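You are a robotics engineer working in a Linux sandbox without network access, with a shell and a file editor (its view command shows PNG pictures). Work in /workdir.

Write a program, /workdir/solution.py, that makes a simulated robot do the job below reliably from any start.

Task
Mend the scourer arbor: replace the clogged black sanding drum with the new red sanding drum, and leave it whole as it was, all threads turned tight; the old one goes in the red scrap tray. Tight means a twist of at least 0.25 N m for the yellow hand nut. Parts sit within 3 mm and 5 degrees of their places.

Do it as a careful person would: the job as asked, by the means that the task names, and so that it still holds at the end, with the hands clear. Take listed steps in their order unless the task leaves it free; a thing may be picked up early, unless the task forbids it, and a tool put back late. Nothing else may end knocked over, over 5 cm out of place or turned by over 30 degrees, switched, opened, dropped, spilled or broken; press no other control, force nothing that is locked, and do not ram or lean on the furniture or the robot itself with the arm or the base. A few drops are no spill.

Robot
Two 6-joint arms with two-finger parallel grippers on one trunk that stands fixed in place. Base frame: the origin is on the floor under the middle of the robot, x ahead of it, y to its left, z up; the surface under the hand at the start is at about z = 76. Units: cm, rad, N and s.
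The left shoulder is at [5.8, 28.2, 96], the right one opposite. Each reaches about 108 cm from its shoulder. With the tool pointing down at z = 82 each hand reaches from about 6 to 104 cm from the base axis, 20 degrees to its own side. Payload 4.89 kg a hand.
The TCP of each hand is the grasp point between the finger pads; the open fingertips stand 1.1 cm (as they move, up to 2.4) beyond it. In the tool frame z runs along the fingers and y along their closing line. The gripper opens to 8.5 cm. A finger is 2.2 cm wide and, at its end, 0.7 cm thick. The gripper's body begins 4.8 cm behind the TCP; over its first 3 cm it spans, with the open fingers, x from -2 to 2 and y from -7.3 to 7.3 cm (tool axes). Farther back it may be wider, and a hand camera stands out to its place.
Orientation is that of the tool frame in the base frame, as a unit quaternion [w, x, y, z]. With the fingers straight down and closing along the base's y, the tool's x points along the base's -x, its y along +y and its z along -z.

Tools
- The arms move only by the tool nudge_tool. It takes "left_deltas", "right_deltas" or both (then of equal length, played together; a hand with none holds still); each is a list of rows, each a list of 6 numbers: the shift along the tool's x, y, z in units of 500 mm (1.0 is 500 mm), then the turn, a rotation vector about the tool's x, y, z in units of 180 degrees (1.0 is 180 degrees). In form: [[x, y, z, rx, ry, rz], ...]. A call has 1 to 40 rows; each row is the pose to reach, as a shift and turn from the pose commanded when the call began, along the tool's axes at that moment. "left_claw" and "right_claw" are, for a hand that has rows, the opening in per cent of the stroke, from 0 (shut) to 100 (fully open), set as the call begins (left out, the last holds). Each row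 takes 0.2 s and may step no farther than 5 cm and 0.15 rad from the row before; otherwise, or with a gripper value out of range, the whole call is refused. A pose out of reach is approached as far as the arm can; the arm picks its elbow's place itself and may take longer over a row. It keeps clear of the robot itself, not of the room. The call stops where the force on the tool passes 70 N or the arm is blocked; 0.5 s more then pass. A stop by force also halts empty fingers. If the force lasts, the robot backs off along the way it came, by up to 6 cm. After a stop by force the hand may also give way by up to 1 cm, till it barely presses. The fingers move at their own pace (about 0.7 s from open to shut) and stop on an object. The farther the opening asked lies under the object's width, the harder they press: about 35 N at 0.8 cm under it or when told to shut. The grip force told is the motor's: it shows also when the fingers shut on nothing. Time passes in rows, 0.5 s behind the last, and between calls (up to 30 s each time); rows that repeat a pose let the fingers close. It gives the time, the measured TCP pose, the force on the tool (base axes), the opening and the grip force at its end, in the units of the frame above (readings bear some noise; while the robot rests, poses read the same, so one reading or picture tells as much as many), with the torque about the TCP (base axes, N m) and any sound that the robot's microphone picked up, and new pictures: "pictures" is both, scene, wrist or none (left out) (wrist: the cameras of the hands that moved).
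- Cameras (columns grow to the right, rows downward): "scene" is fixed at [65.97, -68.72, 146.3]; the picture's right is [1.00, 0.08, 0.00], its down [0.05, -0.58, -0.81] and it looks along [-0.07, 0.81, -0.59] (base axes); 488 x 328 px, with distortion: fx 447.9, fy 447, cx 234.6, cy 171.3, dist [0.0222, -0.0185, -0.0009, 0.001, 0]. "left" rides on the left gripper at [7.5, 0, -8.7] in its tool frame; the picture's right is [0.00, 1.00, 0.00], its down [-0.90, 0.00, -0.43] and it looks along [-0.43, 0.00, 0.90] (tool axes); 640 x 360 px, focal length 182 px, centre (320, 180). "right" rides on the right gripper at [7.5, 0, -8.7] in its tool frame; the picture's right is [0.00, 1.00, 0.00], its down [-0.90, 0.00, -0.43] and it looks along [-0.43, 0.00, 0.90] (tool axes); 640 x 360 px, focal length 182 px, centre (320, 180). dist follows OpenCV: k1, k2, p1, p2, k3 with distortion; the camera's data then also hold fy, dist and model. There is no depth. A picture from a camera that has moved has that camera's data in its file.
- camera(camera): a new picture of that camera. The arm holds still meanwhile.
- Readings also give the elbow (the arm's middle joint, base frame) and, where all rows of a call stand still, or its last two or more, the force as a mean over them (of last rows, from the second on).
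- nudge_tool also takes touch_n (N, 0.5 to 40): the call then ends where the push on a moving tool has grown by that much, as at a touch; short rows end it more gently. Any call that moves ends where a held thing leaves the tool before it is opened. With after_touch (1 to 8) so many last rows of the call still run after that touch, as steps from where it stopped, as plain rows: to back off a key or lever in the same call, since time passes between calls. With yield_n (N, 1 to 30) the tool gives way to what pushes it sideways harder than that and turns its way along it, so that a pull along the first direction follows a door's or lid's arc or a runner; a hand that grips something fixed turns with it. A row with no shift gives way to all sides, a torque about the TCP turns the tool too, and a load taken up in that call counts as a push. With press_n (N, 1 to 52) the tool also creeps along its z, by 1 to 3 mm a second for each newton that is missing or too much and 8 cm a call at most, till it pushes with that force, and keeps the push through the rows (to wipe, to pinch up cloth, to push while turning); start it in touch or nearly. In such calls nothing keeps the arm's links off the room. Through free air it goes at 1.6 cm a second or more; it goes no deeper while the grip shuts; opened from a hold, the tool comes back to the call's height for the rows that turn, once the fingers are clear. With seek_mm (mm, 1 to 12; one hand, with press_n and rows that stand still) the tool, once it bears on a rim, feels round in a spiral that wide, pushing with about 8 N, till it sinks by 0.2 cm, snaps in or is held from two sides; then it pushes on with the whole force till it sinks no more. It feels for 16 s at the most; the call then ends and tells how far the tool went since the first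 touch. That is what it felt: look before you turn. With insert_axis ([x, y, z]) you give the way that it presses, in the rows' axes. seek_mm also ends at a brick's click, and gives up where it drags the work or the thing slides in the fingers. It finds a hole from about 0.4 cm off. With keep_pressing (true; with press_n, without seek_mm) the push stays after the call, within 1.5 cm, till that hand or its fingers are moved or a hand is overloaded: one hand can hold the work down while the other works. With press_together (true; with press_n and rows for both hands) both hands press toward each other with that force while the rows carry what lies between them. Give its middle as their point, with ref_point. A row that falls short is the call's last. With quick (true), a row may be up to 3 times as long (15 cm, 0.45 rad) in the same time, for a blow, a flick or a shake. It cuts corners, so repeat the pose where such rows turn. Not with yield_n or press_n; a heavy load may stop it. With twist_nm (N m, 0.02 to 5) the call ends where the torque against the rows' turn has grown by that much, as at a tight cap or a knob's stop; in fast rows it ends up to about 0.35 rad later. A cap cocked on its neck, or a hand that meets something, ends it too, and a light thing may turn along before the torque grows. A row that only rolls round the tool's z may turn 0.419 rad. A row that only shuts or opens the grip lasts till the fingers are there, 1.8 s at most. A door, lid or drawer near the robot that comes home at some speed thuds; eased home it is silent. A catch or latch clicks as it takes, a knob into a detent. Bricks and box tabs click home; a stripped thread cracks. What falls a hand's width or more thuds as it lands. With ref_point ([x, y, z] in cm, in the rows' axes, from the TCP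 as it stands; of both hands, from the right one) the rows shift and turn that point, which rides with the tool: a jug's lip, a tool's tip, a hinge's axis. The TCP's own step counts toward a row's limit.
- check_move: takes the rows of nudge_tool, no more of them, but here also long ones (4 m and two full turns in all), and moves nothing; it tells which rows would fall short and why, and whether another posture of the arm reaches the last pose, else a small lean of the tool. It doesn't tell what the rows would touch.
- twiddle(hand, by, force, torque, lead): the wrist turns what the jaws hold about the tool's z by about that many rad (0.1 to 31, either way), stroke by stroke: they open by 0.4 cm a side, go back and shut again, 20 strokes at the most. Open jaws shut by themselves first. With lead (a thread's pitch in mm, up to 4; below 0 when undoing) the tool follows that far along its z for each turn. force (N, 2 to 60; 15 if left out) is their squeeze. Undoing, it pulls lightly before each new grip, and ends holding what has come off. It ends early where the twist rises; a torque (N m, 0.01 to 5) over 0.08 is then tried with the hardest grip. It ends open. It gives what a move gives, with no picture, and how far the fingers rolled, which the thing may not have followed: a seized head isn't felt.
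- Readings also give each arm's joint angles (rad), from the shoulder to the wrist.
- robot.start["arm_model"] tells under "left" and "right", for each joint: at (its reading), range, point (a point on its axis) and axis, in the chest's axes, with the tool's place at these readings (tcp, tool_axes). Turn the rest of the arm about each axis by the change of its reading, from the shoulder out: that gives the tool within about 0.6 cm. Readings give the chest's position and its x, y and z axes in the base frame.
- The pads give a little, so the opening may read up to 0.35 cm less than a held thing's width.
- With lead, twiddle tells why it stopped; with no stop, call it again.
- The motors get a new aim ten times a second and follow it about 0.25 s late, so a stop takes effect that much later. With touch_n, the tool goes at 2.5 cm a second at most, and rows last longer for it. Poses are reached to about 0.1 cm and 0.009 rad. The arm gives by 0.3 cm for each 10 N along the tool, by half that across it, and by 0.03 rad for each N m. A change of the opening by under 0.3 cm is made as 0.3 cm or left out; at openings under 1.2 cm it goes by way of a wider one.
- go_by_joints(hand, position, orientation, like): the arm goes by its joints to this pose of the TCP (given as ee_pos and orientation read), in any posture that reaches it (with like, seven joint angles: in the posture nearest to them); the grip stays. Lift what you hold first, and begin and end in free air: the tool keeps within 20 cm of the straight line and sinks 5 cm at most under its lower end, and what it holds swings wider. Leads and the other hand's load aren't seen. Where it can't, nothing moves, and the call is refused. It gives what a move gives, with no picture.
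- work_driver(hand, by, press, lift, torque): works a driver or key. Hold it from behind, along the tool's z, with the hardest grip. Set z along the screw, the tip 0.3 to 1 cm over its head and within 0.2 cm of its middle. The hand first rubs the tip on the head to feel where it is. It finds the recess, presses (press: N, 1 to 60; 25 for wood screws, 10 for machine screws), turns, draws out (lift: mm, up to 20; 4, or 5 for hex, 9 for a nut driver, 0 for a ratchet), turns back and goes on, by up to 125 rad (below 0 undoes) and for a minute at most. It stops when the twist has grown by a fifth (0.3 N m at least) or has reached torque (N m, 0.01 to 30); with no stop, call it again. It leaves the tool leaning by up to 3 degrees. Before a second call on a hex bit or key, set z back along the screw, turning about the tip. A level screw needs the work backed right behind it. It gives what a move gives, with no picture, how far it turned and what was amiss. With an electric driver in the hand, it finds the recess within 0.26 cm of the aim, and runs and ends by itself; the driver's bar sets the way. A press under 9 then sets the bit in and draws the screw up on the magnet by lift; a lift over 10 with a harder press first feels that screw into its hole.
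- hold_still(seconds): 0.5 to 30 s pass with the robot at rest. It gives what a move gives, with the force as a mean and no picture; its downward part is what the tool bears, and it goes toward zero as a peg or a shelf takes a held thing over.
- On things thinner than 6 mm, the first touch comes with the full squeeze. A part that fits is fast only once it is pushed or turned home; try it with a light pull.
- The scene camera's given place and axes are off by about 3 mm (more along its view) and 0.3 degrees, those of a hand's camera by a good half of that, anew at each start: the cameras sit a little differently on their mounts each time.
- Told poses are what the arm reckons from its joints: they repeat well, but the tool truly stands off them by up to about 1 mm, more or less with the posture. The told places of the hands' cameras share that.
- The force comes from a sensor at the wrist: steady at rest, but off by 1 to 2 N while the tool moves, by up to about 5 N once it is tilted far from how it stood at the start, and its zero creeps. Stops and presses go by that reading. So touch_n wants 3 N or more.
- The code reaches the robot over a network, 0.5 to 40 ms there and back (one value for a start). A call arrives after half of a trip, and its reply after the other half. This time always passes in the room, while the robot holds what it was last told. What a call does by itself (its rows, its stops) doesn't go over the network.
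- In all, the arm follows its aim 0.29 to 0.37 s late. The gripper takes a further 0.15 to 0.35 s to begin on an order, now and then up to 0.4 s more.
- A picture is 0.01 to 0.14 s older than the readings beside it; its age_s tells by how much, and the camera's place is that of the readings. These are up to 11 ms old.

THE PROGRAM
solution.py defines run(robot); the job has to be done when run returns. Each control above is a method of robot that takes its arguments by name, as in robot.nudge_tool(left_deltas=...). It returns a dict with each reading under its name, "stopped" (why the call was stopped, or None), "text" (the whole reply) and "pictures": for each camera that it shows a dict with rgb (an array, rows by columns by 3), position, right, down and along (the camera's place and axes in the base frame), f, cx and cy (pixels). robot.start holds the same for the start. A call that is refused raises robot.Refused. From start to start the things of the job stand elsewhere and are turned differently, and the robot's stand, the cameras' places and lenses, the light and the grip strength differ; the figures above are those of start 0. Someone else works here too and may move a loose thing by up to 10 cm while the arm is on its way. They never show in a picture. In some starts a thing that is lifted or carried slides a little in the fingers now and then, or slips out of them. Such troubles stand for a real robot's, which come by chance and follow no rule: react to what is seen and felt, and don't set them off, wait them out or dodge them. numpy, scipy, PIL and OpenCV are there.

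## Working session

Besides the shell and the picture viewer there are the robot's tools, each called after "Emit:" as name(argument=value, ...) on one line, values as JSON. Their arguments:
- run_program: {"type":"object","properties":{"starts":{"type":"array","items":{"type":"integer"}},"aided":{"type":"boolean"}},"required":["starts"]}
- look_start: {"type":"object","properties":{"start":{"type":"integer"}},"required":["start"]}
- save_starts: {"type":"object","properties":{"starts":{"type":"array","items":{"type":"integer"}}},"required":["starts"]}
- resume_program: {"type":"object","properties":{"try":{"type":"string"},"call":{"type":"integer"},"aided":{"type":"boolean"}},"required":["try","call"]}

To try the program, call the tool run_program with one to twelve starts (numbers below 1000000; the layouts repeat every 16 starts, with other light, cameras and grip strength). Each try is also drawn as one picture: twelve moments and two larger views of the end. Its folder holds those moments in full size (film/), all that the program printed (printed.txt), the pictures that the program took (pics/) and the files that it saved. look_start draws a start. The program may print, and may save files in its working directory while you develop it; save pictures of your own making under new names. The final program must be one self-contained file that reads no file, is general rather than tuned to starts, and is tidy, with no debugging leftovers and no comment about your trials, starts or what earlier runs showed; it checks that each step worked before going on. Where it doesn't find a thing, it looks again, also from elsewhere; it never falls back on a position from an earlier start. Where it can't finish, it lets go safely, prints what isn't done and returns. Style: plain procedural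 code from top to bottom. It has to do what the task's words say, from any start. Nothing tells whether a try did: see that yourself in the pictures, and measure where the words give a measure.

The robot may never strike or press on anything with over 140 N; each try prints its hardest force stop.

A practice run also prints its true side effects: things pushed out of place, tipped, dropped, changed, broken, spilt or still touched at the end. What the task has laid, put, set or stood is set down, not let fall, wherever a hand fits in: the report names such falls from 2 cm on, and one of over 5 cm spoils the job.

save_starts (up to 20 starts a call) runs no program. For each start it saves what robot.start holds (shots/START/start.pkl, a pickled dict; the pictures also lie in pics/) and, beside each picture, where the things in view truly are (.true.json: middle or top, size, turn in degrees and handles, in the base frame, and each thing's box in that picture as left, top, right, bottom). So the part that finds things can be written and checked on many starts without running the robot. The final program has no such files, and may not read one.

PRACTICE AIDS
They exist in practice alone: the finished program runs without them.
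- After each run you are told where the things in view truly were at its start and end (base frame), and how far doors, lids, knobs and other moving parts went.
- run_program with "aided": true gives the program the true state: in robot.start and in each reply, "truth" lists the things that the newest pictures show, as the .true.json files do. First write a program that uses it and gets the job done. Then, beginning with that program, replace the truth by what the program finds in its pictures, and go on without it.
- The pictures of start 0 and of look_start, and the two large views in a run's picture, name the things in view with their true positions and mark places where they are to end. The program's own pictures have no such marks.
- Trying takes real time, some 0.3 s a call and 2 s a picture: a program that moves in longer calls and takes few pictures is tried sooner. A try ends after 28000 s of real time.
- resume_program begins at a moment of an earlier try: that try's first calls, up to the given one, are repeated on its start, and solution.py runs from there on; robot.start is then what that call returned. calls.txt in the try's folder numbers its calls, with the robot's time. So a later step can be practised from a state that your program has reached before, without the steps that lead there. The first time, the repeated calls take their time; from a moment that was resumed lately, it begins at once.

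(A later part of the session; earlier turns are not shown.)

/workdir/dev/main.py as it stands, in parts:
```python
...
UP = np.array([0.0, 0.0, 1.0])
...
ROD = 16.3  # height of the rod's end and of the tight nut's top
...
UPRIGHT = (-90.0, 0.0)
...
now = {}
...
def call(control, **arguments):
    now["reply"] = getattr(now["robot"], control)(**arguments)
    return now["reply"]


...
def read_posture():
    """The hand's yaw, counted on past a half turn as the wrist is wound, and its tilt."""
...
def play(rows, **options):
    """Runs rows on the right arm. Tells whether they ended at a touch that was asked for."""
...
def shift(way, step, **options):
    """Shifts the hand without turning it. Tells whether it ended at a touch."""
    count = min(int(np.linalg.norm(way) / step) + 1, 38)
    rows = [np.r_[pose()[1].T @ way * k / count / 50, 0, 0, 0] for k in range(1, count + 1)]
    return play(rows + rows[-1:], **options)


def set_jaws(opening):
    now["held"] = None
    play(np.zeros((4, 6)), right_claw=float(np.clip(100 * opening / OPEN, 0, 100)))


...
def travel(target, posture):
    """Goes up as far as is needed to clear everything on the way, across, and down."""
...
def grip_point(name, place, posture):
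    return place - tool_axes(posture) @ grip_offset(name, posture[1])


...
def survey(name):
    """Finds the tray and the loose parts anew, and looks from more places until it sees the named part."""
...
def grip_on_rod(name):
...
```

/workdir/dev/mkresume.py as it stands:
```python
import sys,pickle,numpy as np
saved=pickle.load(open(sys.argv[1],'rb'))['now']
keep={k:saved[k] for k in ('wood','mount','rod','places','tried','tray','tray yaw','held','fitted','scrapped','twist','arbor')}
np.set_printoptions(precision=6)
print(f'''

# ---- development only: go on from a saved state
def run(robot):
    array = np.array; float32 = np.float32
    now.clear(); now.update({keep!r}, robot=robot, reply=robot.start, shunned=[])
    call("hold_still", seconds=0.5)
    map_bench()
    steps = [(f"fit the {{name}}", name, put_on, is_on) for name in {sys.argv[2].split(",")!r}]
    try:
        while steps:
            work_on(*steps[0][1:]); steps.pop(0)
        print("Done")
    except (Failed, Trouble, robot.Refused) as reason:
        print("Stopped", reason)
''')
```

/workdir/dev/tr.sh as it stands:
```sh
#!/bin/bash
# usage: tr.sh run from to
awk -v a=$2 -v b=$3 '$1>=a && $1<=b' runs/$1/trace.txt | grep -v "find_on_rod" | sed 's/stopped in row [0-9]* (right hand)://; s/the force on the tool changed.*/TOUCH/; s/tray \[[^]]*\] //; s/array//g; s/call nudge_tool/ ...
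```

```bash
cd /workdir && t=$(grep "== tighten" runs/028_start76/trace.txt | head -1 | awk '{print $1}'); awk -v a=$((t-20)) '$1>=a' runs/028_start76/trace.txt | grep -v "look\|fit_part\|find_on" | sed 's/call nudge_tool//; s/F \[[^]]*\]//; s/  */ /g; s/tray .*//' | cut -c1-260 | awk '/ \[\] \[/{n++; if(n>3 && n%6) next} {print}'; for r in runs/028_start7[2-5] runs/028_start8[0-1]; do grep "twiddle" $r/trace.txt | tail -2 | sed 's/F \[[^]]*\]//; s/  */ /g; s/call twiddle \[[^]]*\]//' | cut -c1-220; done
```

```text
 911 ['right_claw'] [ -1.82 -15.1 7.21] Tz 0.04 w 5.85 g 0.0 
 911 == pick (nut [ -1.9 -15.15 0. ] (-90.00 0.00))
 915 feel_down (3.51 0.35 5) -> False
 918 ['right_claw'] [ -1.92 -15.14 2.79] Tz 0.05 w 3.64 g 30.3 
 919 grip True off-nominal [-0.09 -0.04 -0.04] at [ -2. -15.17 1.43] 
 919 == aim_at_rod (nut)
 923 grip True off-nominal [-0.06 -0.03 -0.04] at [ 0.09 0.02 19.03] 
 924 grip True off-nominal [-0.12 0.02 -0.04] at [-0.01 0.04 16.98] 
 924 == thread_on (nut)
 927 feel_down (0.98 0.13) -> False
 927 feel_down (-0.04 0.40) -> False
 929 ['touch_n'] [ 0.15 0.06 18.09] Tz 0.03 w 3.64 g 30.6 stopped in row 8 (right hand): the force on the tool changed by as much as was asked; the commanded pose now lies on the row's lin 
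 929 feel_down (2.66 0.12) -> True
 929 == tighten ()
 995 call twiddle ['hand', 'by', 'lead', 'force', 'torque'] [ 0.17 0.1 17.76] Tz 0.04 w 5.47 g 0.1 16.406
 1063 call twiddle ['hand', 'by', 'lead', 'force', 'torque'] [ 0.16 0.06 17.43] Tz 0.03 w 5.47 g 0.1 15.708
 1111 call twiddle ['hand', 'by', 'lead', 'force', 'torque'] [ 0.18 0.08 17.37] Tz 0.04 w 5.47 g 0.1 the twist at the wrist rose to the torque asked for 6.301
 1113 ['right_claw'] [ 0.18 0.08 17.37] Tz -0.05 w 3.81 g 27.7 
 1115 [] [ 0.18 0.08 17.37] Tz -0.09 w 3.81 g 28.2 
 1117 [] [ 0.18 0.07 17.36] Tz 0.1 w 3.81 g 28.3 
 1119 [] [ 0.18 0.07 17.35] Tz 0.18 w 3.81 g 27.8 
 1125 [] [ 0.17 0.07 17.34] Tz 0.13 w 3.81 g 28.1 
 1138 [] [ 0.16 0.06 17.31] Tz 0.0 w 3.81 g 27.1 
 1150 [] [ 0.15 0.09 17.4 ] Tz 0.0 w 3.76 g 27.8 
 1163 [] [ 0.18 0.09 17.42] Tz 0.06 w 3.76 g 27.2 
 1175 [] [ 0.18 0.09 17.42] Tz 0.08 w 3.76 g 26.6 
 1187 [] [ 0.18 0.09 17.42] Tz 0.29 w 3.76 g 27.1 
 1197 ['right_claw'] [ 0.17 0.08 17.4 ] Tz 0.05 w 5.44 g 0.1 
 1202 ['right_claw'] [-4.15 -9.99 31.97] Tz 0.03 w 8.52 g 0.0 
 1202 survey nut rod [ 0. 0. 14.25] 
 1202 == put_on (nut)
 1202 == grip_on_rod (nut)
 1207 ['right_claw'] [-0.01 0.15 21.13] Tz 0.04 w 5.85 g 0.1 
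 1209 feel_down (3.38 0.50 5) -> False
 1211 feel_down (0.55 0.15 5) -> False
 1213 ['right_claw'] [ 0.13 0.15 17.14] Tz 0.0 w 3.76 g 25.7 
 1213 == thread_on (nut)
 1213 feel_down (-1.60 0.13) -> False
 1213 feel_down (-1.60 0.40) -> False
 1214 ['touch_n'] [ 0.13 0.15 17.13] Tz 0.08 w 3.76 g 26.0 stopped in row 3 (right hand): the force on the tool changed by as much as was asked; the commanded pose now lies on the row's lin 
 1214 feel_down (1.10 0.12) -> True
 1214 == tighten ()
 1227 call twiddle ['hand', 'by', 'lead', 'force', 'torque'] [ 0.15 0.18 17.13] Tz 0.05 w 5.56 g 0.0 the twist at the wrist rose to the torque asked for 0.157
 1229 ['right_claw'] [ 0.16 0.18 17.12] Tz -0.05 w 3.67 g 24.8 
 1233 [] [ 0.16 0.18 17.1 ] Tz 0.15 w 3.67 g 24.4 
 1242 ['right_claw'] [ 0.17 0.17 17.16] Tz 0.05 w 5.36 g 0.1 
 1248 ['right_claw'] [-4.04 -9.95 31.94] Tz 0.03 w 8.52 g 0.1 
 1248 survey nut rod [ 0. 0. 14.3] 
 1249 survey old drum rod None 
 963  [ 0.07 0.03 18.16] Tz 0.0 w 5.47 g 0.1 15.708
 1013  [ 0.09 0.03 18.11] Tz 0.0 w 5.52 g 0.0 the twist at the wrist rose to the torque asked for 6.65
 980  [-0.09 -0.02 17.65] Tz -0.01 w 5.47 g 0.0 15.708
 1030  [-0.1 -0.01 17.58] Tz 0.0 w 5.53 g 0.1 the twist at the wrist rose to the torque asked for 6.301
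 990  [ 0.06 0.21 17.62] Tz -0.01 w 5.68 g 0.1 15.708
 1041  [-0.06 0.26 17.59] Tz -0.01 w 5.68 g 0.1 the twist at the wrist rose to the torque asked for 6.65
 977  [ 0.09 0.01 17.71] Tz 0.0 w 5.5 g 0.0 15.708
 1027  [ 0.11 0.03 17.59] Tz 0.0 w 5.54 g 0.0 the twist at the wrist rose to the torque asked for 6.65
 952  [-0.02 0.08 17.56] Tz -0.01 w 5.67 g 0.2 15.708
 1002  [-0.04 0.04 17.54] Tz -0.01 w 5.61 g 0.0 the twist at the wrist rose to the torque asked for 6.685
 1005  [-0.04 0.11 17.3 ] Tz 0.0 w 5.43 g 0.1 15.708
 1054  [-0.02 0.13 17.15] Tz 0.0 w 5.49 g 0.0 the twist at the wrist rose to the torque asked for 6.301
```

```bash
cd /workdir && last=$(ls runs/028_start80/p*.pkl | tail -1) && python dev/mkresume.py $last "nut" | sed '/map_bench()/q' > dev/probe.py && cat >> dev/probe.py <<'EOF'
    def angle():
        r = robot.camera(camera="right")
        t = [t for t in r["truth"] if "nut" in t["name"]]
        return [(x.get("turn"), x.get("centre")) for x in t] if t else None
    survey("nut")
    print("truth entry", [t for t in robot.camera(camera="right")["truth"] if "nut" in t["name"]])
    travel(grip_point("nut", now["rod"][UPRIGHT] + UP * (ROD + 2), UPRIGHT), UPRIGHT)
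    idle = call("hold_still", seconds=1)["right_wrist_torque"][2]
    grip_on_rod("nut")
    set_jaws(0); now["held"] = "nut"
    def series(step, count, limit):
        out = []
        for k in range(count):
            play([[0, 0, 0, 0, 0, step / np.pi]] * 2)
            tz = call("hold_still", seconds=0.5)["right_wrist_torque"][2] - idle
            out.append(round(tz, 2))
            if k % 6 == 5: out.append(f"<hand {read_posture()[0]:.1f} nut {angle()[0][0]}>")
            if abs(tz) > limit: break
        print(step, *out, f"<hand {read_posture()[0]:.1f} nut {angle()[0][0]}>")
    print("start", read_posture(), angle(), now["reply"]["right_grip_force"])
    series(0.008, 30, 0.75)
    series(-0.008, 42, 0.9)
    series(0.008, 66, 0.75)
    set_jaws(6); shift(UP * 4, 1)
EOF
cat dev/main.py dev/tail.py dev/probe.py > solution.py; tail -2 runs/028_start80/calls.txt; head -12 dev/probe.py | cut -c1-160
```

```text
345 1029.5 s nudge_tool
346 1029.6 s camera


# ---- development only: go on from a saved state
def run(robot):
    array = np.array; float32 = np.float32
    now.clear(); now.update({'wood': array([ 0.248777, -0.359805,  4.535983], dtype=float32), 'mount': array([-6.198395e-02, -5.060511e-02,  1.613455e-01, -1.99
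        4.622403e-05,  1.802918e-04]), 'rod': {(-90.0, 45.0): array([61.090184, -1.02898 , 75.945514]), (-90.0, 0.0): array([61.073655, -0.968815, 75.945514])},
    call("hold_still", seconds=0.5)
    map_bench()
    def angle():
        r = robot.camera(camera="right")
        t = [t for t in r["truth"] if "nut" in t["name"]]
```

Emit:
resume_program(try="028_start80", call=346, aided=true)

```text
start 80: the program ran to its end; ended at 1346 s after 319 calls; force stops 0; side effects: none; picture: runs/029_start80/film.png
truly, at the start (base frame, cm): new red sanding drum middle [57.1, -12.9, 77.5], turned 39.0 degrees; arbor spacer middle [61.0, -1.0, 83.2], turned -90.0 degrees; blue sanding drum middle [61.0, -1.0, 85.0], turned -90.0 degrees; felt bob middle [61.0, -1.0, 88.4], turned -90.0 degrees; arbor flange middle [61.0, -1.0, 89.9], turned -90.0 degrees; yellow hand nut middle [61.0, -1.0, 91.3], turned -90.0 degrees; clogged black sanding drum middle [61.0, -1.0, 81.1], turned -90.0 degrees; red scrap tray top [51.0, 24.0, 76.4], turned -90.0 degrees; red scrap tray middle [51.0, 24.0, 77.5], turned -90.0 degrees; low carton front flap middle [81.2, -26.0, 81.9], turned to -60.0 degrees (shut 0.0, open 150.0); low carton left flap middle [91.5, -11.5, 91.4], turned to 110.0 degrees (shut 0.0, open 150.0)
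truly, at the end (base frame, cm): new red sanding drum middle [61.0, -1.0, 81.1], turned 53.0 degrees; arbor spacer middle [61.0, -1.0, 83.2], turned -90.0 degrees; blue sanding drum middle [61.0, -1.0, 85.0], turned -92.0 degrees; felt bob middle [61.0, -1.0, 88.4], turned -87.0 degrees; arbor flange middle [61.0, -1.0, 89.9], turned -91.0 degrees; yellow hand nut middle [61.0, -1.0, 91.3], turned -42.0 degrees; clogged black sanding drum middle [51.1, 24.5, 77.9], turned -90.0 degrees; red scrap tray top [51.0, 24.0, 76.4], turned -90.0 degrees; low carton left flap middle [91.5, -11.5, 91.4], turned to 110.0 degrees (shut 0.0, open 150.0); red scrap tray middle [51.0, 24.0, 77.5], turned -90.0 degrees; low carton front flap middle [81.2, -26.0, 81.9], turned to -60.0 degrees (shut 0.0, open 150.0); arbor leaflet middle [92.9, 11.3, 89.3], turned -55.0 degrees; low carton middle [91.5, -26.0, 80.7], turned -90.0 degrees
truly, parts that move: low carton front flap turns from 0 (shut) to 150 (open) degrees: -60 at the start, -60 to -60 on the way, -60 at the end; low carton left flap turns from 0 (shut) to 150 (open) degrees: 110 at the start, 110 to 110 on the way, 110 at the end; low carton right flap turns from 0 (shut) to 150 (open) degrees: 176 at the start, 176 to 176 on the way, 176 at the end; low carton back flap turns from 0 (shut) to 150 (open) degrees: 125 at the start, 125 to 125 on the way, 125 at the end
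truth entry [{'name': 'yellow hand nut', 'centre': [61.0, -1.0, 91.3], 'size': [3.8, 3.8, 1.9], 'yaw': -41.0, 'tilt': 0, 'foot_top_z': [90.4, 92.3]}]
start [-89.59  -0.08] [(None, [61.0, -1.0, 91.3])] 34.1
0.008 0.25 0.34 0.59 0.41 0.49 0.52 <hand -91.6 nut None> 0.52 0.4 0.33 0.34 0.25 0.29 <hand -94.5 nut None> 0.39 0.26 0.23 0.2 0.27 0.23 <hand -97.5 nut None> 0.41 0.21 0.36 0.15 0.22 0.45 <hand -100.6 nut None> 0.07 0.38 0.34 0.1 0.08 0.28 <hand -103.3 nut None> <hand -103.3 nut None>
-0.008 -0.08 -0.11 -0.07 -0.28 -0.23 -0.21 <hand -101.2 nut None> -0.09 -0.01 -0.12 -0.09 -0.09 -0.35 <hand -98.4 nut None> 0.05 0.07 -0.06 0.07 0.08 0.12 <hand -95.3 nut None> 0.04 -0.03 0.0 0.09 0.2 0.16 <hand -92.4 nut None> 0.21 0.2 0.1 0.24 0.07 0.09 <hand -89.8 nut None> 0.07 0.13 -0.01 0.05 -0.17 -0.21 <hand -87.4 nut None> -0.27 -0.22 -0.15 -0.28 -0.2 -0.24 <hand -84.9 nut None> <hand -84.9 nut None>
0.008 -0.17 -0.08 0.05 -0.08 -0.03 0.08 <hand -86.7 nut None> 0.15 0.27 0.32 0.46 0.24 0.28 <hand -89.0 nut None> 0.45 0.27 0.59 0.36 0.46 0.46 <hand -91.8 nut None> 0.24 0.26 0.27 0.26 0.22 0.22 <hand -94.6 nut None> 0.2 0.25 0.44 0.22 0.4 0.42 <hand -97.5 nut None> 0.22 0.17 0.1 0.13 0.19 0.16 <hand -100.6 nut None> 0.19 0.34 0.15 0.08 0.01 0.31 <hand -103.2 nut None> 0.25 0.01 0.07 0.01 0.17 0.05 <hand -106.1 nut None> -0.06 0.13 0.12 0.0 -0.04 -0.12 <hand -109.0 nut None> -0.01 -0.07 -0.07 -0.16 -0.08 -0.14 <hand -112.2 nut None> -0.32 -0.15 -0.15 -0.05 -0.25 -0.05 <hand -114.7 nut None> <hand -114.7 nut None>
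```

```bash
cd /workdir && cp dev/main.py dev/main_v5.py && cat dev/main.py dev/tail.py > solution.py
```

```text
(no output)
```

Emit:
run_program(starts=[84,85,86,87,88,89,90,91,92,93,94,95])

```text
start 84: the program ran to its end; ended at 1079 s after 359 calls; force stops 0; side effects: none; picture: runs/030_start84/film.png
truly, at the start (base frame, cm): new red sanding drum middle [71.3, -18.3, 77.5], turned -179.0 degrees; blue sanding drum middle [71.0, 4.0, 85.0], turned -90.0 degrees; felt bob middle [71.0, 4.0, 88.4], turned -90.0 degrees; arbor flange middle [71.0, 4.0, 89.9], turned -90.0 degrees; yellow hand nut middle [71.0, 4.0, 91.3], turned -90.0 degrees; clogged black sanding drum middle [71.0, 4.0, 81.1], turned -90.0 degrees; red scrap tray top [61.0, 29.0, 76.4], turned -90.0 degrees; red scrap tray middle [61.0, 29.0, 77.5], turned -90.0 degrees
truly, at the end (base frame, cm): new red sanding drum middle [71.0, 4.0, 81.1], turned -180.0 degrees; blue sanding drum middle [71.0, 4.0, 85.0], turned -176.0 degrees; felt bob middle [71.0, 4.0, 88.4], turned -104.0 degrees; arbor flange middle [71.0, 4.0, 89.9], turned -90.0 degrees; yellow hand nut middle [71.0, 4.0, 91.3], turned -63.0 degrees; clogged black sanding drum middle [60.7, 29.3, 77.9], turned -90.0 degrees; red scrap tray top [60.9, 29.0, 76.4], turned -90.0 degrees; low carton left flap middle [101.5, -6.5, 91.4], turned to 110.0 degrees (shut 0.0, open 150.0); low carton front flap middle [91.2, -21.0, 81.9], turned to -60.0 degrees (shut 0.0, open 150.0)
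truly, parts that move: low carton left flap turns from 0 (shut) to 150 (open) degrees: 110 at the start, 110 to 110 on the way, 110 at the end; low carton front flap turns from 0 (shut) to 150 (open) degrees: -60 at the start, -60 to -60 on the way, -60 at the end; low carton right flap turns from 0 (shut) to 150 (open) degrees: 176 at the start, 176 to 176 on the way, 176 at the end; low carton back flap turns from 0 (shut) to 150 (open) degrees: 125 at the start, 125 to 125 on the way, 125 at the end
Done: the arbor is whole, its nut bears 0.37 N m, and the old drum is in the tray.

start 85: the program ran to its end; ended at 1068 s after 339 calls; force stops 0; side effects: none; picture: runs/030_start85/film.png
truly, at the start (base frame, cm): new red sanding drum middle [80.0, -17.2, 77.5], turned -88.0 degrees; blue sanding drum middle [76.0, -1.0, 85.0], turned -90.0 degrees; felt bob middle [76.0, -1.0, 88.4], turned -90.0 degrees; arbor flange middle [76.0, -1.0, 89.9], turned -90.0 degrees; yellow hand nut middle [76.0, -1.0, 91.3], turned -90.0 degrees; clogged black sanding drum middle [76.0, -1.0, 81.1], turned -90.0 degrees; red scrap tray top [66.0, 24.0, 76.4], turned -90.0 degrees; red scrap tray middle [66.0, 24.0, 77.5], turned -90.0 degrees
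truly, at the end (base frame, cm): new red sanding drum middle [76.0, -1.0, 81.1], turned -93.0 degrees; blue sanding drum middle [76.0, -1.0, 85.0], turned 164.0 degrees; felt bob middle [76.0, -1.0, 88.4], turned -91.0 degrees; arbor flange middle [76.0, -1.0, 89.9], turned -91.0 degrees; yellow hand nut middle [76.0, -1.0, 91.3], turned -66.0 degrees; clogged black sanding drum middle [66.3, 24.1, 77.9], turned -90.0 degrees; red scrap tray top [66.1, 24.0, 76.4], turned -90.0 degrees; low carton left flap middle [106.5, -11.5, 91.4], turned to 110.0 degrees (shut 0.0, open 150.0); low carton front flap middle [96.2, -26.0, 81.9], turned to -60.0 degrees (shut 0.0, open 150.0)
truly, parts that move: low carton front flap turns from 0 (shut) to 150 (open) degrees: -60 at the start, -60 to -60 on the way, -60 at the end; low carton left flap turns from 0 (shut) to 150 (open) degrees: 110 at the start, 110 to 110 on the way, 110 at the end; low carton right flap turns from 0 (shut) to 150 (open) degrees: 176 at the start, 176 to 176 on the way, 176 at the end; low carton back flap turns from 0 (shut) to 150 (open) degrees: 125 at the start, 125 to 125 on the way, 125 at the end
Done: the arbor is whole, its nut bears 0.60 N m, and the old drum is in the tray.

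start 86: the program ran to its end; ended at 1008 s after 334 calls; force stops 0; side effects: none; picture: runs/030_start86/film.png
truly, at the start (base frame, cm): new red sanding drum middle [49.1, -15.0, 77.5], turned -171.0 degrees; arbor spacer middle [61.0, -1.0, 83.2], turned -90.0 degrees; blue sanding drum middle [61.0, -1.0, 85.0], turned -90.0 degrees; felt bob middle [61.0, -1.0, 88.4], turned -90.0 degrees; arbor flange middle [61.0, -1.0, 89.9], turned -90.0 degrees; yellow hand nut middle [61.0, -1.0, 91.3], turned -90.0 degrees; clogged black sanding drum middle [61.0, -1.0, 81.1], turned -90.0 degrees; red scrap tray top [51.0, 24.0, 76.4], turned -90.0 degrees; low carton front flap middle [81.2, -26.0, 81.9], turned to -60.0 degrees (shut 0.0, open 150.0); red scrap tray middle [51.0, 24.0, 77.5], turned -90.0 degrees; low carton left flap middle [91.5, -11.5, 91.4], turned to 110.0 degrees (shut 0.0, open 150.0)
truly, at the end (base frame, cm): new red sanding drum middle [61.0, -1.0, 81.1], turned -170.0 degrees; arbor spacer middle [61.0, -1.0, 83.2], turned -90.0 degrees; blue sanding drum middle [61.0, -1.0, 85.0], turned -90.0 degrees; felt bob middle [61.0, -1.0, 88.4], turned -100.0 degrees; arbor flange middle [61.0, -1.0, 89.9], turned -89.0 degrees; yellow hand nut middle [61.0, -1.0, 91.3], turned -64.0 degrees; clogged black sanding drum middle [51.2, 24.4, 77.9], turned -90.0 degrees; red scrap tray top [51.1, 24.0, 76.4], turned -90.0 degrees; low carton left flap middle [91.5, -11.5, 91.4], turned to 110.0 degrees (shut 0.0, open 150.0); low carton front flap middle [81.2, -26.0, 81.9], turned to -60.0 degrees (shut 0.0, open 150.0)
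truly, parts that move: low carton front flap turns from 0 (shut) to 150 (open) degrees: -60 at the start, -60 to -60 on the way, -60 at the end; low carton left flap turns from 0 (shut) to 150 (open) degrees: 110 at the start, 110 to 110 on the way, 110 at the end; low carton right flap turns from 0 (shut) to 150 (open) degrees: 176 at the start, 176 to 176 on the way, 176 at the end; low carton back flap turns from 0 (shut) to 150 (open) degrees: 125 at the start, 125 to 125 on the way, 125 at the end
The felt bob: it slipped out of the fingers. Looking again.
Done: the arbor is whole, its nut bears 0.39 N m, and the old drum is in the tray.

start 87: the program ran to its end; ended at 1068 s after 345 calls; force stops 0; side effects: none; picture: runs/030_start87/film.png
truly, at the start (base frame, cm): new red sanding drum middle [47.8, -12.1, 77.5], turned -144.0 degrees; arbor spacer middle [61.0, 4.0, 83.2], turned -90.0 degrees; blue sanding drum middle [61.0, 4.0, 85.0], turned -90.0 degrees; felt bob middle [61.0, 4.0, 88.4], turned -90.0 degrees; arbor flange middle [61.0, 4.0, 89.9], turned -90.0 degrees; yellow hand nut middle [61.0, 4.0, 91.3], turned -90.0 degrees; clogged black sanding drum middle [61.0, 4.0, 81.1], turned -90.0 degrees; red scrap tray top [51.0, 29.0, 76.4], turned -90.0 degrees; red scrap tray middle [51.0, 29.0, 77.5], turned -90.0 degrees; low carton front flap middle [81.2, -21.0, 81.9], turned to -60.0 degrees (shut 0.0, open 150.0); arbor leaflet middle [91.8, 19.2, 89.3], turned -61.0 degrees; low carton left flap middle [91.5, -6.5, 91.4], turned to 110.0 degrees (shut 0.0, open 150.0)
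truly, at the end (base frame, cm): new red sanding drum middle [61.0, 4.0, 81.1], turned -144.0 degrees; arbor spacer middle [61.0, 4.0, 83.2], turned -100.0 degrees; blue sanding drum middle [61.0, 4.0, 85.0], turned -107.0 degrees; felt bob middle [61.0, 4.0, 88.4], turned -89.0 degrees; arbor flange middle [61.0, 4.0, 89.9], turned -90.0 degrees; yellow hand nut middle [61.0, 4.0, 91.3], turned -64.0 degrees; clogged black sanding drum middle [51.5, 29.4, 77.9], turned -92.0 degrees; red scrap tray top [51.2, 29.0, 76.4], turned -90.0 degrees; low carton left flap middle [91.5, -6.5, 91.4], turned to 110.0 degrees (shut 0.0, open 150.0); low carton front flap middle [81.2, -21.0, 81.9], turned to -60.0 degrees (shut 0.0, open 150.0)
truly, parts that move: low carton front flap turns from 0 (shut) to 150 (open) degrees: -60 at the start, -60 to -60 on the way, -60 at the end; low carton left flap turns from 0 (shut) to 150 (open) degrees: 110 at the start, 110 to 110 on the way, 110 at the end; low carton right flap turns from 0 (shut) to 150 (open) degrees: 176 at the start, 176 to 176 on the way, 176 at the end; low carton back flap turns from 0 (shut) to 150 (open) degrees: 125 at the start, 125 to 125 on the way, 125 at the end
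Done: the arbor is whole, its nut bears 0.38 N m, and the old drum is in the tray.

start 88: the program ran to its end; ended at 1032 s after 335 calls; force stops 0; side effects: none; picture: runs/030_start88/film.png
truly, at the start (base frame, cm): new red sanding drum middle [60.2, -5.8, 77.5], turned -180.0 degrees; blue sanding drum middle [66.0, 4.0, 85.0], turned -90.0 degrees; felt bob middle [66.0, 4.0, 88.4], turned -90.0 degrees; arbor flange middle [66.0, 4.0, 89.9], turned -90.0 degrees; yellow hand nut middle [66.0, 4.0, 91.3], turned -90.0 degrees; clogged black sanding drum middle [66.0, 4.0, 81.1], turned -90.0 degrees; red scrap tray top [56.0, 29.0, 76.4], turned -90.0 degrees; red scrap tray middle [56.0, 29.0, 77.5], turned -90.0 degrees
truly, at the end (base frame, cm): new red sanding drum middle [66.0, 4.0, 81.1], turned -178.0 degrees; blue sanding drum middle [66.0, 4.0, 85.0], turned -86.0 degrees; felt bob middle [66.0, 4.0, 88.4], turned -89.0 degrees; arbor flange middle [66.0, 4.0, 89.9], turned -76.0 degrees; yellow hand nut middle [66.0, 4.0, 91.3], turned -71.0 degrees; clogged black sanding drum middle [56.0, 29.4, 77.9], turned -90.0 degrees; red scrap tray top [56.0, 29.0, 76.4], turned -90.0 degrees; low carton left flap middle [96.5, -6.5, 91.4], turned to 110.0 degrees (shut 0.0, open 150.0); low carton front flap middle [86.2, -21.0, 81.9], turned to -60.0 degrees (shut 0.0, open 150.0); arbor leaflet middle [93.1, 15.3, 89.3], turned -47.0 degrees
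truly, parts that move: low carton front flap turns from 0 (shut) to 150 (open) degrees: -60 at the start, -60 to -60 on the way, -60 at the end; low carton left flap turns from 0 (shut) to 150 (open) degrees: 110 at the start, 110 to 110 on the way, 110 at the end; low carton right flap turns from 0 (shut) to 150 (open) degrees: 176 at the start, 176 to 176 on the way, 176 at the end
Done: the arbor is whole, its nut bears 0.34 N m, and the old drum is in the tray.

start 89: the program ran to its end; ended at 1018 s after 336 calls; force stops 0; side effects: none; picture: runs/030_start89/film.png
truly, at the start (base frame, cm): new red sanding drum middle [66.0, -17.2, 77.5], turned 111.0 degrees; arbor spacer middle [61.0, -1.0, 83.2], turned -90.0 degrees; blue sanding drum middle [61.0, -1.0, 85.0], turned -90.0 degrees; felt bob middle [61.0, -1.0, 88.4], turned -90.0 degrees; arbor flange middle [61.0, -1.0, 89.9], turned -90.0 degrees; yellow hand nut middle [61.0, -1.0, 91.3], turned -90.0 degrees; clogged black sanding drum middle [61.0, -1.0, 81.1], turned -90.0 degrees; red scrap tray top [51.0, 24.0, 76.4], turned -90.0 degrees; low carton front flap middle [81.2, -26.0, 81.9], turned to -60.0 degrees (shut 0.0, open 150.0); low carton left flap middle [91.5, -11.5, 91.4], turned to 110.0 degrees (shut 0.0, open 150.0); red scrap tray middle [51.0, 24.0, 77.5], turned -90.0 degrees; low carton right flap middle [91.5, -44.5, 86.2], turned to 176.0 degrees (shut 0.0, open 150.0)
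truly, at the end (base frame, cm): new red sanding drum middle [61.0, -1.0, 81.1], turned 109.0 degrees; arbor spacer middle [61.0, -1.1, 83.2], turned -91.0 degrees; blue sanding drum middle [61.0, -1.0, 85.0], turned -91.0 degrees; felt bob middle [61.0, -1.0, 88.4], turned -90.0 degrees; arbor flange middle [61.0, -1.0, 89.9], turned -91.0 degrees; yellow hand nut middle [61.0, -1.0, 91.3], turned -64.0 degrees; clogged black sanding drum middle [51.4, 24.1, 77.9], turned -92.0 degrees; red scrap tray top [51.2, 24.0, 76.4], turned -90.0 degrees; low carton left flap middle [91.5, -11.5, 91.4], turned to 110.0 degrees (shut 0.0, open 150.0); low carton front flap middle [81.2, -26.0, 81.9], turned to -60.0 degrees (shut 0.0, open 150.0)
truly, parts that move: low carton front flap turns from 0 (shut) to 150 (open) degrees: -60 at the start, -60 to -60 on the way, -60 at the end; low carton left flap turns from 0 (shut) to 150 (open) degrees: 110 at the start, 110 to 110 on the way, 110 at the end; low carton right flap turns from 0 (shut) to 150 (open) degrees: 176 at the start, 176 to 176 on the way, 176 at the end; low carton back flap turns from 0 (shut) to 150 (open) degrees: 125 at the start, 125 to 125 on the way, 125 at the end
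Done: the arbor is whole, its nut bears 0.39 N m, and the old drum is in the tray.

start 90: the program ran to its end; ended at 698 s after 257 calls; force stops 0; side effects: arbor spacer on the floor; picture: runs/030_start90/film.png
truly, at the start (base frame, cm): new red sanding drum middle [60.8, -23.7, 77.5], turned -155.0 degrees; blue sanding drum middle [66.0, -1.0, 85.0], turned -90.0 degrees; felt bob middle [66.0, -1.0, 88.4], turned -90.0 degrees; arbor flange middle [66.0, -1.0, 89.9], turned -90.0 degrees; yellow hand nut middle [66.0, -1.0, 91.3], turned -90.0 degrees; clogged black sanding drum middle [66.0, -1.0, 81.1], turned -90.0 degrees; red scrap tray top [56.0, 24.0, 76.4], turned -90.0 degrees; red scrap tray middle [56.0, 24.0, 77.5], turned -90.0 degrees
truly, at the end (base frame, cm): new red sanding drum middle [66.0, -1.1, 81.1], turned -155.0 degrees; blue sanding drum middle [69.9, -20.9, 77.2], turned -90.0 degrees; arbor spacer middle [50.9, 0.0, 76.6], turned -90.0 degrees; felt bob middle [54.9, 8.9, 77.0], turned -90.0 degrees; arbor flange middle [53.9, -10.0, 76.5], turned -90.0 degrees; yellow hand nut middle [63.0, -14.0, 76.9], turned -15.0 degrees; clogged black sanding drum middle [56.0, 24.3, 77.9], turned -90.0 degrees; red scrap tray top [56.0, 24.0, 76.4], turned -90.0 degrees; red scrap tray middle [56.0, 24.0, 77.5], turned -90.0 degrees
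truly, parts that move: low carton left flap turns from 0 (shut) to 150 (open) degrees: 110 at the start, 110 to 110 on the way, 110 at the end; low carton front flap turns from 0 (shut) to 150 (open) degrees: -60 at the start, -60 to -60 on the way, -60 at the end; low carton right flap turns from 0 (shut) to 150 (open) degrees: 176 at the start, 176 to 176 on the way, 176 at the end; low carton back flap turns from 0 (shut) to 150 (open) degrees: 125 at the start, 125 to 125 on the way, 125 at the end
The lower spacer: it is not where it was seen. Looking again.
The lower spacer: it slipped out of the fingers. Looking again.
Stopped: the lower spacer was not found. Not done: fit the lower spacer; fit the blue drum; fit the upper spacer; fit the felt bob; fit the flange; fit the nut; see that the old drum is in the tray.

start 91: the program ran to its end; ended at 1104 s after 371 calls; force stops 0; side effects: none; picture: runs/030_start91/film.png
truly, at the start (base frame, cm): new red sanding drum middle [46.0, -23.6, 77.5], turned 18.0 degrees; blue sanding drum middle [56.0, -1.0, 85.0], turned -90.0 degrees; felt bob middle [56.0, -1.0, 88.4], turned -90.0 degrees; arbor flange middle [56.0, -1.0, 89.9], turned -90.0 degrees; yellow hand nut middle [56.0, -1.0, 91.3], turned -90.0 degrees; clogged black sanding drum middle [56.0, -1.0, 81.1], turned -90.0 degrees; red scrap tray top [46.0, 24.0, 76.4], turned -90.0 degrees; low carton front flap middle [76.2, -26.0, 81.9], turned to -60.0 degrees (shut 0.0, open 150.0); low carton left flap middle [86.5, -11.5, 91.4], turned to 110.0 degrees (shut 0.0, open 150.0); red scrap tray middle [46.0, 24.0, 77.5], turned -90.0 degrees
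truly, at the end (base frame, cm): new red sanding drum middle [56.0, -1.0, 81.1], turned -1.0 degrees; blue sanding drum middle [56.0, -1.0, 85.0], turned -95.0 degrees; felt bob middle [56.0, -1.0, 88.4], turned -90.0 degrees; arbor flange middle [56.0, -1.0, 89.9], turned -90.0 degrees; yellow hand nut middle [56.0, -1.0, 91.3], turned -64.0 degrees; clogged black sanding drum middle [46.2, 24.6, 77.9], turned -91.0 degrees; red scrap tray top [46.0, 24.0, 76.4], turned -90.0 degrees; low carton left flap middle [86.5, -11.5, 91.4], turned to 110.0 degrees (shut 0.0, open 150.0); low carton front flap middle [76.2, -26.0, 81.9], turned to -60.0 degrees (shut 0.0, open 150.0)
truly, parts that move: low carton front flap turns from 0 (shut) to 150 (open) degrees: -60 at the start, -60 to -60 on the way, -60 at the end; low carton left flap turns from 0 (shut) to 150 (open) degrees: 110 at the start, 110 to 110 on the way, 110 at the end; low carton right flap turns from 0 (shut) to 150 (open) degrees: 176 at the start, 176 to 176 on the way, 176 at the end; low carton back flap turns from 0 (shut) to 150 (open) degrees: 125 at the start, 125 to 125 on the way, 125 at the end
The flange: it is not where it was seen. Looking again.
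Done: the arbor is whole, its nut bears 0.37 N m, and the old drum is in the tray.

start 92: the program ran to its end; ended at 1081 s after 381 calls; force stops 0; side effects: none; picture: runs/030_start92/film.png
truly, at the start (base frame, cm): new red sanding drum middle [65.8, -25.3, 77.5], turned 100.0 degrees; blue sanding drum middle [71.0, 4.0, 85.0], turned -90.0 degrees; felt bob middle [71.0, 4.0, 88.4], turned -90.0 degrees; arbor flange middle [71.0, 4.0, 89.9], turned -90.0 degrees; yellow hand nut middle [71.0, 4.0, 91.3], turned -90.0 degrees; clogged black sanding drum middle [71.0, 4.0, 81.1], turned -90.0 degrees; red scrap tray top [61.0, 29.0, 76.4], turned -90.0 degrees; red scrap tray middle [61.0, 29.0, 77.5], turned -90.0 degrees
truly, at the end (base frame, cm): new red sanding drum middle [71.0, 4.0, 81.1], turned 71.0 degrees; arbor spacer middle [71.0, 4.0, 83.2], turned -101.0 degrees; blue sanding drum middle [71.0, 3.9, 85.0], turned -91.0 degrees; felt bob middle [71.0, 4.0, 88.4], turned -91.0 degrees; arbor flange middle [71.0, 4.0, 89.9], turned -91.0 degrees; yellow hand nut middle [71.0, 4.0, 91.3], turned -64.0 degrees; clogged black sanding drum middle [61.1, 29.4, 77.9], turned -93.0 degrees; red scrap tray top [61.0, 29.0, 76.4], turned -90.0 degrees; low carton left flap middle [101.5, -6.5, 91.4], turned to 110.0 degrees (shut 0.0, open 150.0); low carton front flap middle [91.2, -21.0, 81.9], turned to -60.0 degrees (shut 0.0, open 150.0)
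truly, parts that move: low carton front flap turns from 0 (shut) to 150 (open) degrees: -60 at the start, -60 to -60 on the way, -60 at the end; low carton left flap turns from 0 (shut) to 150 (open) degrees: 110 at the start, 110 to 110 on the way, 110 at the end; low carton right flap turns from 0 (shut) to 150 (open) degrees: 176 at the start, 176 to 176 on the way, 176 at the end; low carton back flap turns from 0 (shut) to 150 (open) degrees: 125 at the start, 125 to 125 on the way, 125 at the end
The new drum: it is not where it was seen. Looking again.
Done: the arbor is whole, its nut bears 0.36 N m, and the old drum is in the tray.

start 93: the program ran to its end; ended at 1239 s after 476 calls; force stops 0; side effects: none; picture: runs/030_start93/film.png
truly, at the start (base frame, cm): new red sanding drum middle [62.7, -26.1, 77.5], turned -79.0 degrees; blue sanding drum middle [56.0, -1.0, 85.0], turned -90.0 degrees; felt bob middle [56.0, -1.0, 88.4], turned -90.0 degrees; arbor flange middle [56.0, -1.0, 89.9], turned -90.0 degrees; yellow hand nut middle [56.0, -1.0, 91.3], turned -90.0 degrees; clogged black sanding drum middle [56.0, -1.0, 81.1], turned -90.0 degrees; red scrap tray top [46.0, 24.0, 76.4], turned -90.0 degrees; red scrap tray middle [46.0, 24.0, 77.5], turned -90.0 degrees; low carton front flap middle [76.2, -26.0, 81.9], turned to -60.0 degrees (shut 0.0, open 150.0); low carton left flap middle [86.5, -11.5, 91.4], turned to 110.0 degrees (shut 0.0, open 150.0)
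truly, at the end (base frame, cm): new red sanding drum middle [56.0, -1.0, 81.1], turned -76.0 degrees; blue sanding drum middle [56.0, -1.0, 85.0], turned -91.0 degrees; felt bob middle [56.0, -1.0, 88.4], turned -90.0 degrees; arbor flange middle [56.0, -1.0, 89.9], turned -90.0 degrees; yellow hand nut middle [56.0, -1.0, 91.3], turned -58.0 degrees; clogged black sanding drum middle [46.3, 24.5, 77.9], turned -92.0 degrees; red scrap tray top [46.1, 23.9, 76.4], turned -90.0 degrees; low carton left flap middle [86.5, -11.5, 91.4], turned to 110.0 degrees (shut 0.0, open 150.0); low carton front flap middle [76.2, -26.0, 81.9], turned to -60.0 degrees (shut 0.0, open 150.0)
truly, parts that move: low carton front flap turns from 0 (shut) to 150 (open) degrees: -60 at the start, -60 to -60 on the way, -60 at the end; low carton left flap turns from 0 (shut) to 150 (open) degrees: 110 at the start, 110 to 110 on the way, 110 at the end; low carton right flap turns from 0 (shut) to 150 (open) degrees: 176 at the start, 176 to 176 on the way, 176 at the end; low carton back flap turns from 0 (shut) to 150 (open) degrees: 125 at the start, 125 to 125 on the way, 125 at the end
The upper spacer: it slipped out of the fingers. Looking again.
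The upper spacer: it slipped out of the fingers. Looking again.
Done: the arbor is whole, its nut bears 0.35 N m, and the old drum is in the tray.

start 94: the program ran to its end; ended at 1443 s after 655 calls; force stops 0; side effects: none; picture: runs/030_start94/film.png
truly, at the start (base frame, cm): new red sanding drum middle [44.3, -17.0, 77.5], turned 145.0 degrees; blue sanding drum middle [46.0, -1.0, 85.0], turned -90.0 degrees; felt bob middle [46.0, -1.0, 88.4], turned -90.0 degrees; arbor flange middle [46.0, -1.0, 89.9], turned -90.0 degrees; yellow hand nut middle [46.0, -1.0, 91.3], turned -90.0 degrees; clogged black sanding drum middle [46.0, -1.0, 81.1], turned -90.0 degrees; red scrap tray top [36.0, 24.0, 76.4], turned -90.0 degrees; low carton front flap middle [66.2, -26.0, 81.9], turned to -60.0 degrees (shut 0.0, open 150.0); low carton left flap middle [76.5, -11.5, 91.4], turned to 110.0 degrees (shut 0.0, open 150.0); low carton right flap middle [76.5, -44.5, 86.2], turned to 176.0 degrees (shut 0.0, open 150.0); low carton middle [76.5, -26.0, 80.7], turned -90.0 degrees; arbor leaflet middle [74.7, 11.2, 89.3], turned -55.0 degrees; red scrap tray middle [36.0, 24.0, 77.5], turned -90.0 degrees
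truly, at the end (base frame, cm): new red sanding drum middle [46.0, -1.0, 81.1], turned 142.0 degrees; blue sanding drum middle [46.0, -1.0, 85.0], turned -94.0 degrees; felt bob middle [46.0, -1.0, 88.4], turned -91.0 degrees; arbor flange middle [46.0, -1.1, 89.9], turned -91.0 degrees; yellow hand nut middle [46.0, -1.0, 91.3], turned -43.0 degrees; clogged black sanding drum middle [36.2, 24.4, 77.9], turned -90.0 degrees; red scrap tray top [36.0, 24.0, 76.4], turned -90.0 degrees; low carton left flap middle [76.5, -11.5, 91.4], turned to 110.0 degrees (shut 0.0, open 150.0); low carton front flap middle [66.2, -26.0, 81.9], turned to -60.0 degrees (shut 0.0, open 150.0)
truly, parts that move: low carton front flap turns from 0 (shut) to 150 (open) degrees: -60 at the start, -60 to -60 on the way, -60 at the end; low carton left flap turns from 0 (shut) to 150 (open) degrees: 110 at the start, 110 to 110 on the way, 110 at the end; low carton right flap turns from 0 (shut) to 150 (open) degrees: 176 at the start, 176 to 176 on the way, 176 at the end; low carton back flap turns from 0 (shut) to 150 (open) degrees: 125 at the start, 125 to 125 on the way, 125 at the end
Done: the arbor is whole, its nut bears 0.42 N m, and the old drum is in the tray.

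start 95: the program ran to its end; ended at 995 s after 335 calls; force stops 0; side effects: none; picture: runs/030_start95/film.png
truly, at the start (base frame, cm): new red sanding drum middle [50.0, -13.5, 77.5], turned 140.0 degrees; blue sanding drum middle [61.0, -1.0, 85.0], turned -90.0 degrees; felt bob middle [61.0, -1.0, 88.4], turned -90.0 degrees; arbor flange middle [61.0, -1.0, 89.9], turned -90.0 degrees; yellow hand nut middle [61.0, -1.0, 91.3], turned -90.0 degrees; clogged black sanding drum middle [61.0, -1.0, 81.1], turned -90.0 degrees; red scrap tray top [51.0, 24.0, 76.4], turned -90.0 degrees; red scrap tray middle [51.0, 24.0, 77.5], turned -90.0 degrees
truly, at the end (base frame, cm): new red sanding drum middle [61.0, -1.0, 81.1], turned 139.0 degrees; blue sanding drum middle [61.0, -1.0, 85.0], turned -91.0 degrees; felt bob middle [61.0, -1.0, 88.4], turned -89.0 degrees; arbor flange middle [61.0, -1.0, 89.9], turned -90.0 degrees; yellow hand nut middle [61.0, -1.0, 91.3], turned -61.0 degrees; clogged black sanding drum middle [51.0, 24.4, 77.9], turned -89.0 degrees; red scrap tray top [51.0, 24.0, 76.4], turned -90.0 degrees; low carton left flap middle [91.5, -11.5, 91.4], turned to 110.0 degrees (shut 0.0, open 150.0); low carton front flap middle [81.2, -26.0, 81.9], turned to -60.0 degrees (shut 0.0, open 150.0)
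truly, parts that move: low carton left flap turns from 0 (shut) to 150 (open) degrees: 110 at the start, 110 to 110 on the way, 110 at the end; low carton front flap turns from 0 (shut) to 150 (open) degrees: -60 at the start, -60 to -60 on the way, -60 at the end; low carton right flap turns from 0 (shut) to 150 (open) degrees: 176 at the start, 176 to 176 on the way, 176 at the end; low carton back flap turns from 0 (shut) to 150 (open) degrees: 125 at the start, 125 to 125 on the way, 125 at the end
Done: the arbor is whole, its nut bears 0.39 N m, and the old drum is in the tray.
```

```bash
cd /workdir; t=$(grep "let_go" runs/030_start90/trace.txt | tail -2 | head -1 | awk '{print $1}'); dev/tr.sh 030_start90 590 $((t+22)) 210 | grep -v "look\|fit_part\|feel_down\|find_askew" | sed 's/F \[[^]]*\] Tz [-0-9.]*//' | sed "s/{'nut.*'lower spacer/{lower/" | head -40
```

```text
 592 ['right_claw'] [ -3.96 -10.07 32. ]  w 8.51 g 0.0 
 592 survey new drum rod [0. 0. 3.4] {lower': (-2.0, 13.7), 'old drum': 
 593 survey lower spacer rod None {lower': (-2.0, 13.7), 'old drum': (-1
 593 == put_on (lower spacer)
 593 == hover_over (lower spacer (-120.00 45.00))
 602 ['right_claw'] [-2.39 12.81 7.03]  w 5.24 g 0.1 
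 602 == let_go ()
 613 ['right_claw'] [-3.96 -9.93 32.1 ]  w 8.51 g 0.1 
 613 survey lower spacer rod None {lower': (3.7, 9.0), 'old drum': (-10.
 613 == put_on (lower spacer)
 613 == take_off (lower spacer)
 613 == gather (lower spacer)
 622 ['right_claw'] [3.76 9.19 8.08]  w 5.63 g 0.0 
 628 ['touch_n'] [3.75 9.18 2.02]  w 5.63 g 0.0 TOUCH
 632 ['right_claw'] [3.74 9.2 2.63]  w 3.19 g 31.2 
 635 parking_spot (lower spacer {0.0, 45.0}) -> ([ -6. -22. 0.] -90.00)
 635 == set_down ([ -6. -22. 0.] (-90.00 0.00) 1.60 0.90)
 641 grip True off-nominal [-0.06 0.06 0. ] at [ -6.09 -21.83 4.47] 
 646 ['touch_n'] [ -6.02 -21.88 2.62]  w 3.17 g 30.4 TOUCH
 648 ['right_claw'] [ -6.02 -21.88 2.62]  w 4.84 g 0.1 
 655 ['right_claw'] [ -3.97 -10.04 31.99]  w 8.51 g 0.0 
 655 survey lower spacer rod None {lower': (-
 655 == put_on (lower spacer)
 655 == hover_over (lower spacer (-90.00 45.00))
 662 ['right_claw'] [ -6.05 -22.72 7.1 ]  w 5.24 g 0.1 
 662 == pick (lower spacer [ -6.1 -21.87 0. ] (-90.00 45.00))
 668 ['right_claw'] [ -6.06 -22.8 2.7 ]  w 3.17 g 30.1 
 669 grip True off-nominal [-0.02 -0. -0.03] at [ -6.09 -21.88 1.51] 
 669 == aim_at_rod (lower spacer)
 671 [] [ -6.09 -22.73 21.44]  w 2.24 g 0.1 the held thing left the tool; the commanded pose is now the measured one ['heard: thud'] 
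 673 call hold_still ['seconds'] [ -6.08 -22.72 21.43]  w 2.24 g 0.0 ['heard: thud, thud'] 
 673 == let_go ()
 683 ['right_claw'] [-3.97 -9.99 31.96]  w 8.51 g 0.1 
 693 survey lower spacer rod None {'nut': (-2.9, -12.9), 'flange': (-12.1, -9.2), 'felt bob': (-11.1, 9.7), 'upper spacer': (-15.0, 1.1), 'blue drum': (3.9, -19.9), 'old drum': (-10.0, 24.9)} 
 693 == let_go ()
```

```bash
cd /workdir && cat > dev/stat_tight.py <<'EOF'
import sys,re
for r in sys.argv[1:]:
    L=open(r+'/trace.txt').read().split('\n'); on=False; out=''
    for l in L:
        if '== tighten' in l: on=True; out+='\n   T:'
        elif '== ' in l or 'survey' in l: on=False
        if on and ' call ' in l:
            tz=re.search(r'Tz (\S+) w (\S+) g (\S+)',l)
            if 'twiddle' in l: out+=f" [tw {l.split()[-1]} {'stop' if 'rose' in l else ''} idle {tz[1]}]"
            elif 'right_claw' in l: out+=f" (w{tz[2]} g{tz[3]} {tz[1]})"
            else: out+=' '+tz[1].replace('0.','.')
    print(r,out)
EOF
python dev/stat_tight.py runs/030_start94 runs/030_start93 runs/028_start76 runs/028_start78 runs/028_start80
```

```text
runs/030_start94 
   T: [tw 16.232  idle 0.02] [tw 15.708  idle 0.01] [tw 6.702 stop idle 0.0] (w3.81 g28.6 0.12) .05 .28 .06 .02 -.15 -.01 .03 -.22 .01 .17 -.09 .09 -.2 -.13 .21 -.05 .05 -.05 .03 .03 .01 .0 .04 .04 .1 .05 .14 .07 -.17 -.2 .09 .03 -.05 -.16 -.07 -.24 -.19 .07 -.16 -.14 (w5.39 g0.1 0.0) (w8.51 g0.1 0.01)
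   T: [tw 0.0 stop idle 0.0] (w3.81 g28.7 0.0) .2 .22 .23 .05 .18 .16 .17 .11 .14 .05 .12 .19 .13 .18 .13 -.03 .06 .03 .17 -.02 .27 .09 .12 .12 .11 -.07 .11 .04 .2 .06 .3 -.03 -.17 .15 -.1 .16 -.07 -.11 .18 -.02 (w5.43 g0.1 0.0) (w8.51 g0.0 0.01)
   T: [tw 0.0 stop idle -0.01] (w3.76 g28.7 -0.08) .15 .23 .14 .24 .12 .01 .34 .12 .22 .1 .23 .15 .12 .15 .4 .39 -.03 .11 .11 .08 .34 -.03 .13 -.04 .08 .2 .37 .06 .1 -.07 .1 .28 .0 .12 -.13 .08 .24 .0 .16 -.11 (w5.43 g0.1 -0.01) (w8.51 g0.1 0.0)
   T: [tw 0.401 stop idle -0.01] (w3.67 g25.6 -0.1) -.08 -.06 .31 -.17 -.22 -.07 -.18 .04 (w5.37 g0.1 0.0) (w8.51 g0.0 0.0)
runs/030_start93 
   T: [tw 16.232  idle 0.0] [tw 15.708  idle 0.0] [tw 6.632 stop idle 0.0] (w3.79 g33.1 0.17) .13 .27 .09 .11 -.06 .12 .2 -.06 .34 .13 .11 .31 -.09 .05 -.02 .28 -.01 -.19 .2 -.05 .09 .16 -.22 .2 -.17 -.27 .2 .17 -.09 -.18 .02 -.11 .04 .02 -.04 .08 .08 -.17 -.15 -.05 (w5.44 g0.2 0.0) (w8.52 g0.1 0.0)
   T: [tw 0.14 stop idle -0.01] (w3.64 g36.7 -0.06) .16 .15 .1 .15 -.01 .01 .22 .11 .21 .26 .37 (w5.47 g0.1 -0.01) (w8.52 g0.0 -0.01)
runs/028_start76 
   T: [tw 16.406  idle 0.04] [tw 15.708  idle 0.03] [tw 6.301 stop idle 0.04] (w3.81 g27.7 -0.05) -.09 .1 .18 .08 .07 .13 .0 .31 .13 -.04 .32 .0 .17 -.01 .21 .19 .28 .0 .3 .11 .1 .11 .05 .06 .05 .07 .07 .09 .08 .08 .07 .11 .07 .07 .08 .29 -.07 .14 -.12 -.12 (w5.44 g0.1 0.05) (w8.52 g0.0 0.03)
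   T: [tw 0.157 stop idle 0.05] (w3.67 g24.8 -0.05) .23 .15 .28 .39 .17 (w5.36 g0.1 0.05) (w8.52 g0.1 0.03)
runs/028_start78 
   T: [tw 16.232  idle 0.02] [tw 15.708  idle 0.02] [tw 6.615 stop idle 0.03] (w3.67 g38.8 -0.06) .42 (w5.37 g0.2 0.03) (w8.51 g0.1 0.02)
runs/028_start80 
   T: [tw 16.406  idle -0.01] [tw 15.708  idle -0.01] [tw 6.685 stop idle -0.01] (w3.69 g30.8 -0.14) -.09 .24 .4 .0 .23 .38 .2 (w5.39 g0.1 0.0) (w8.49 g0.1 -0.02)
```

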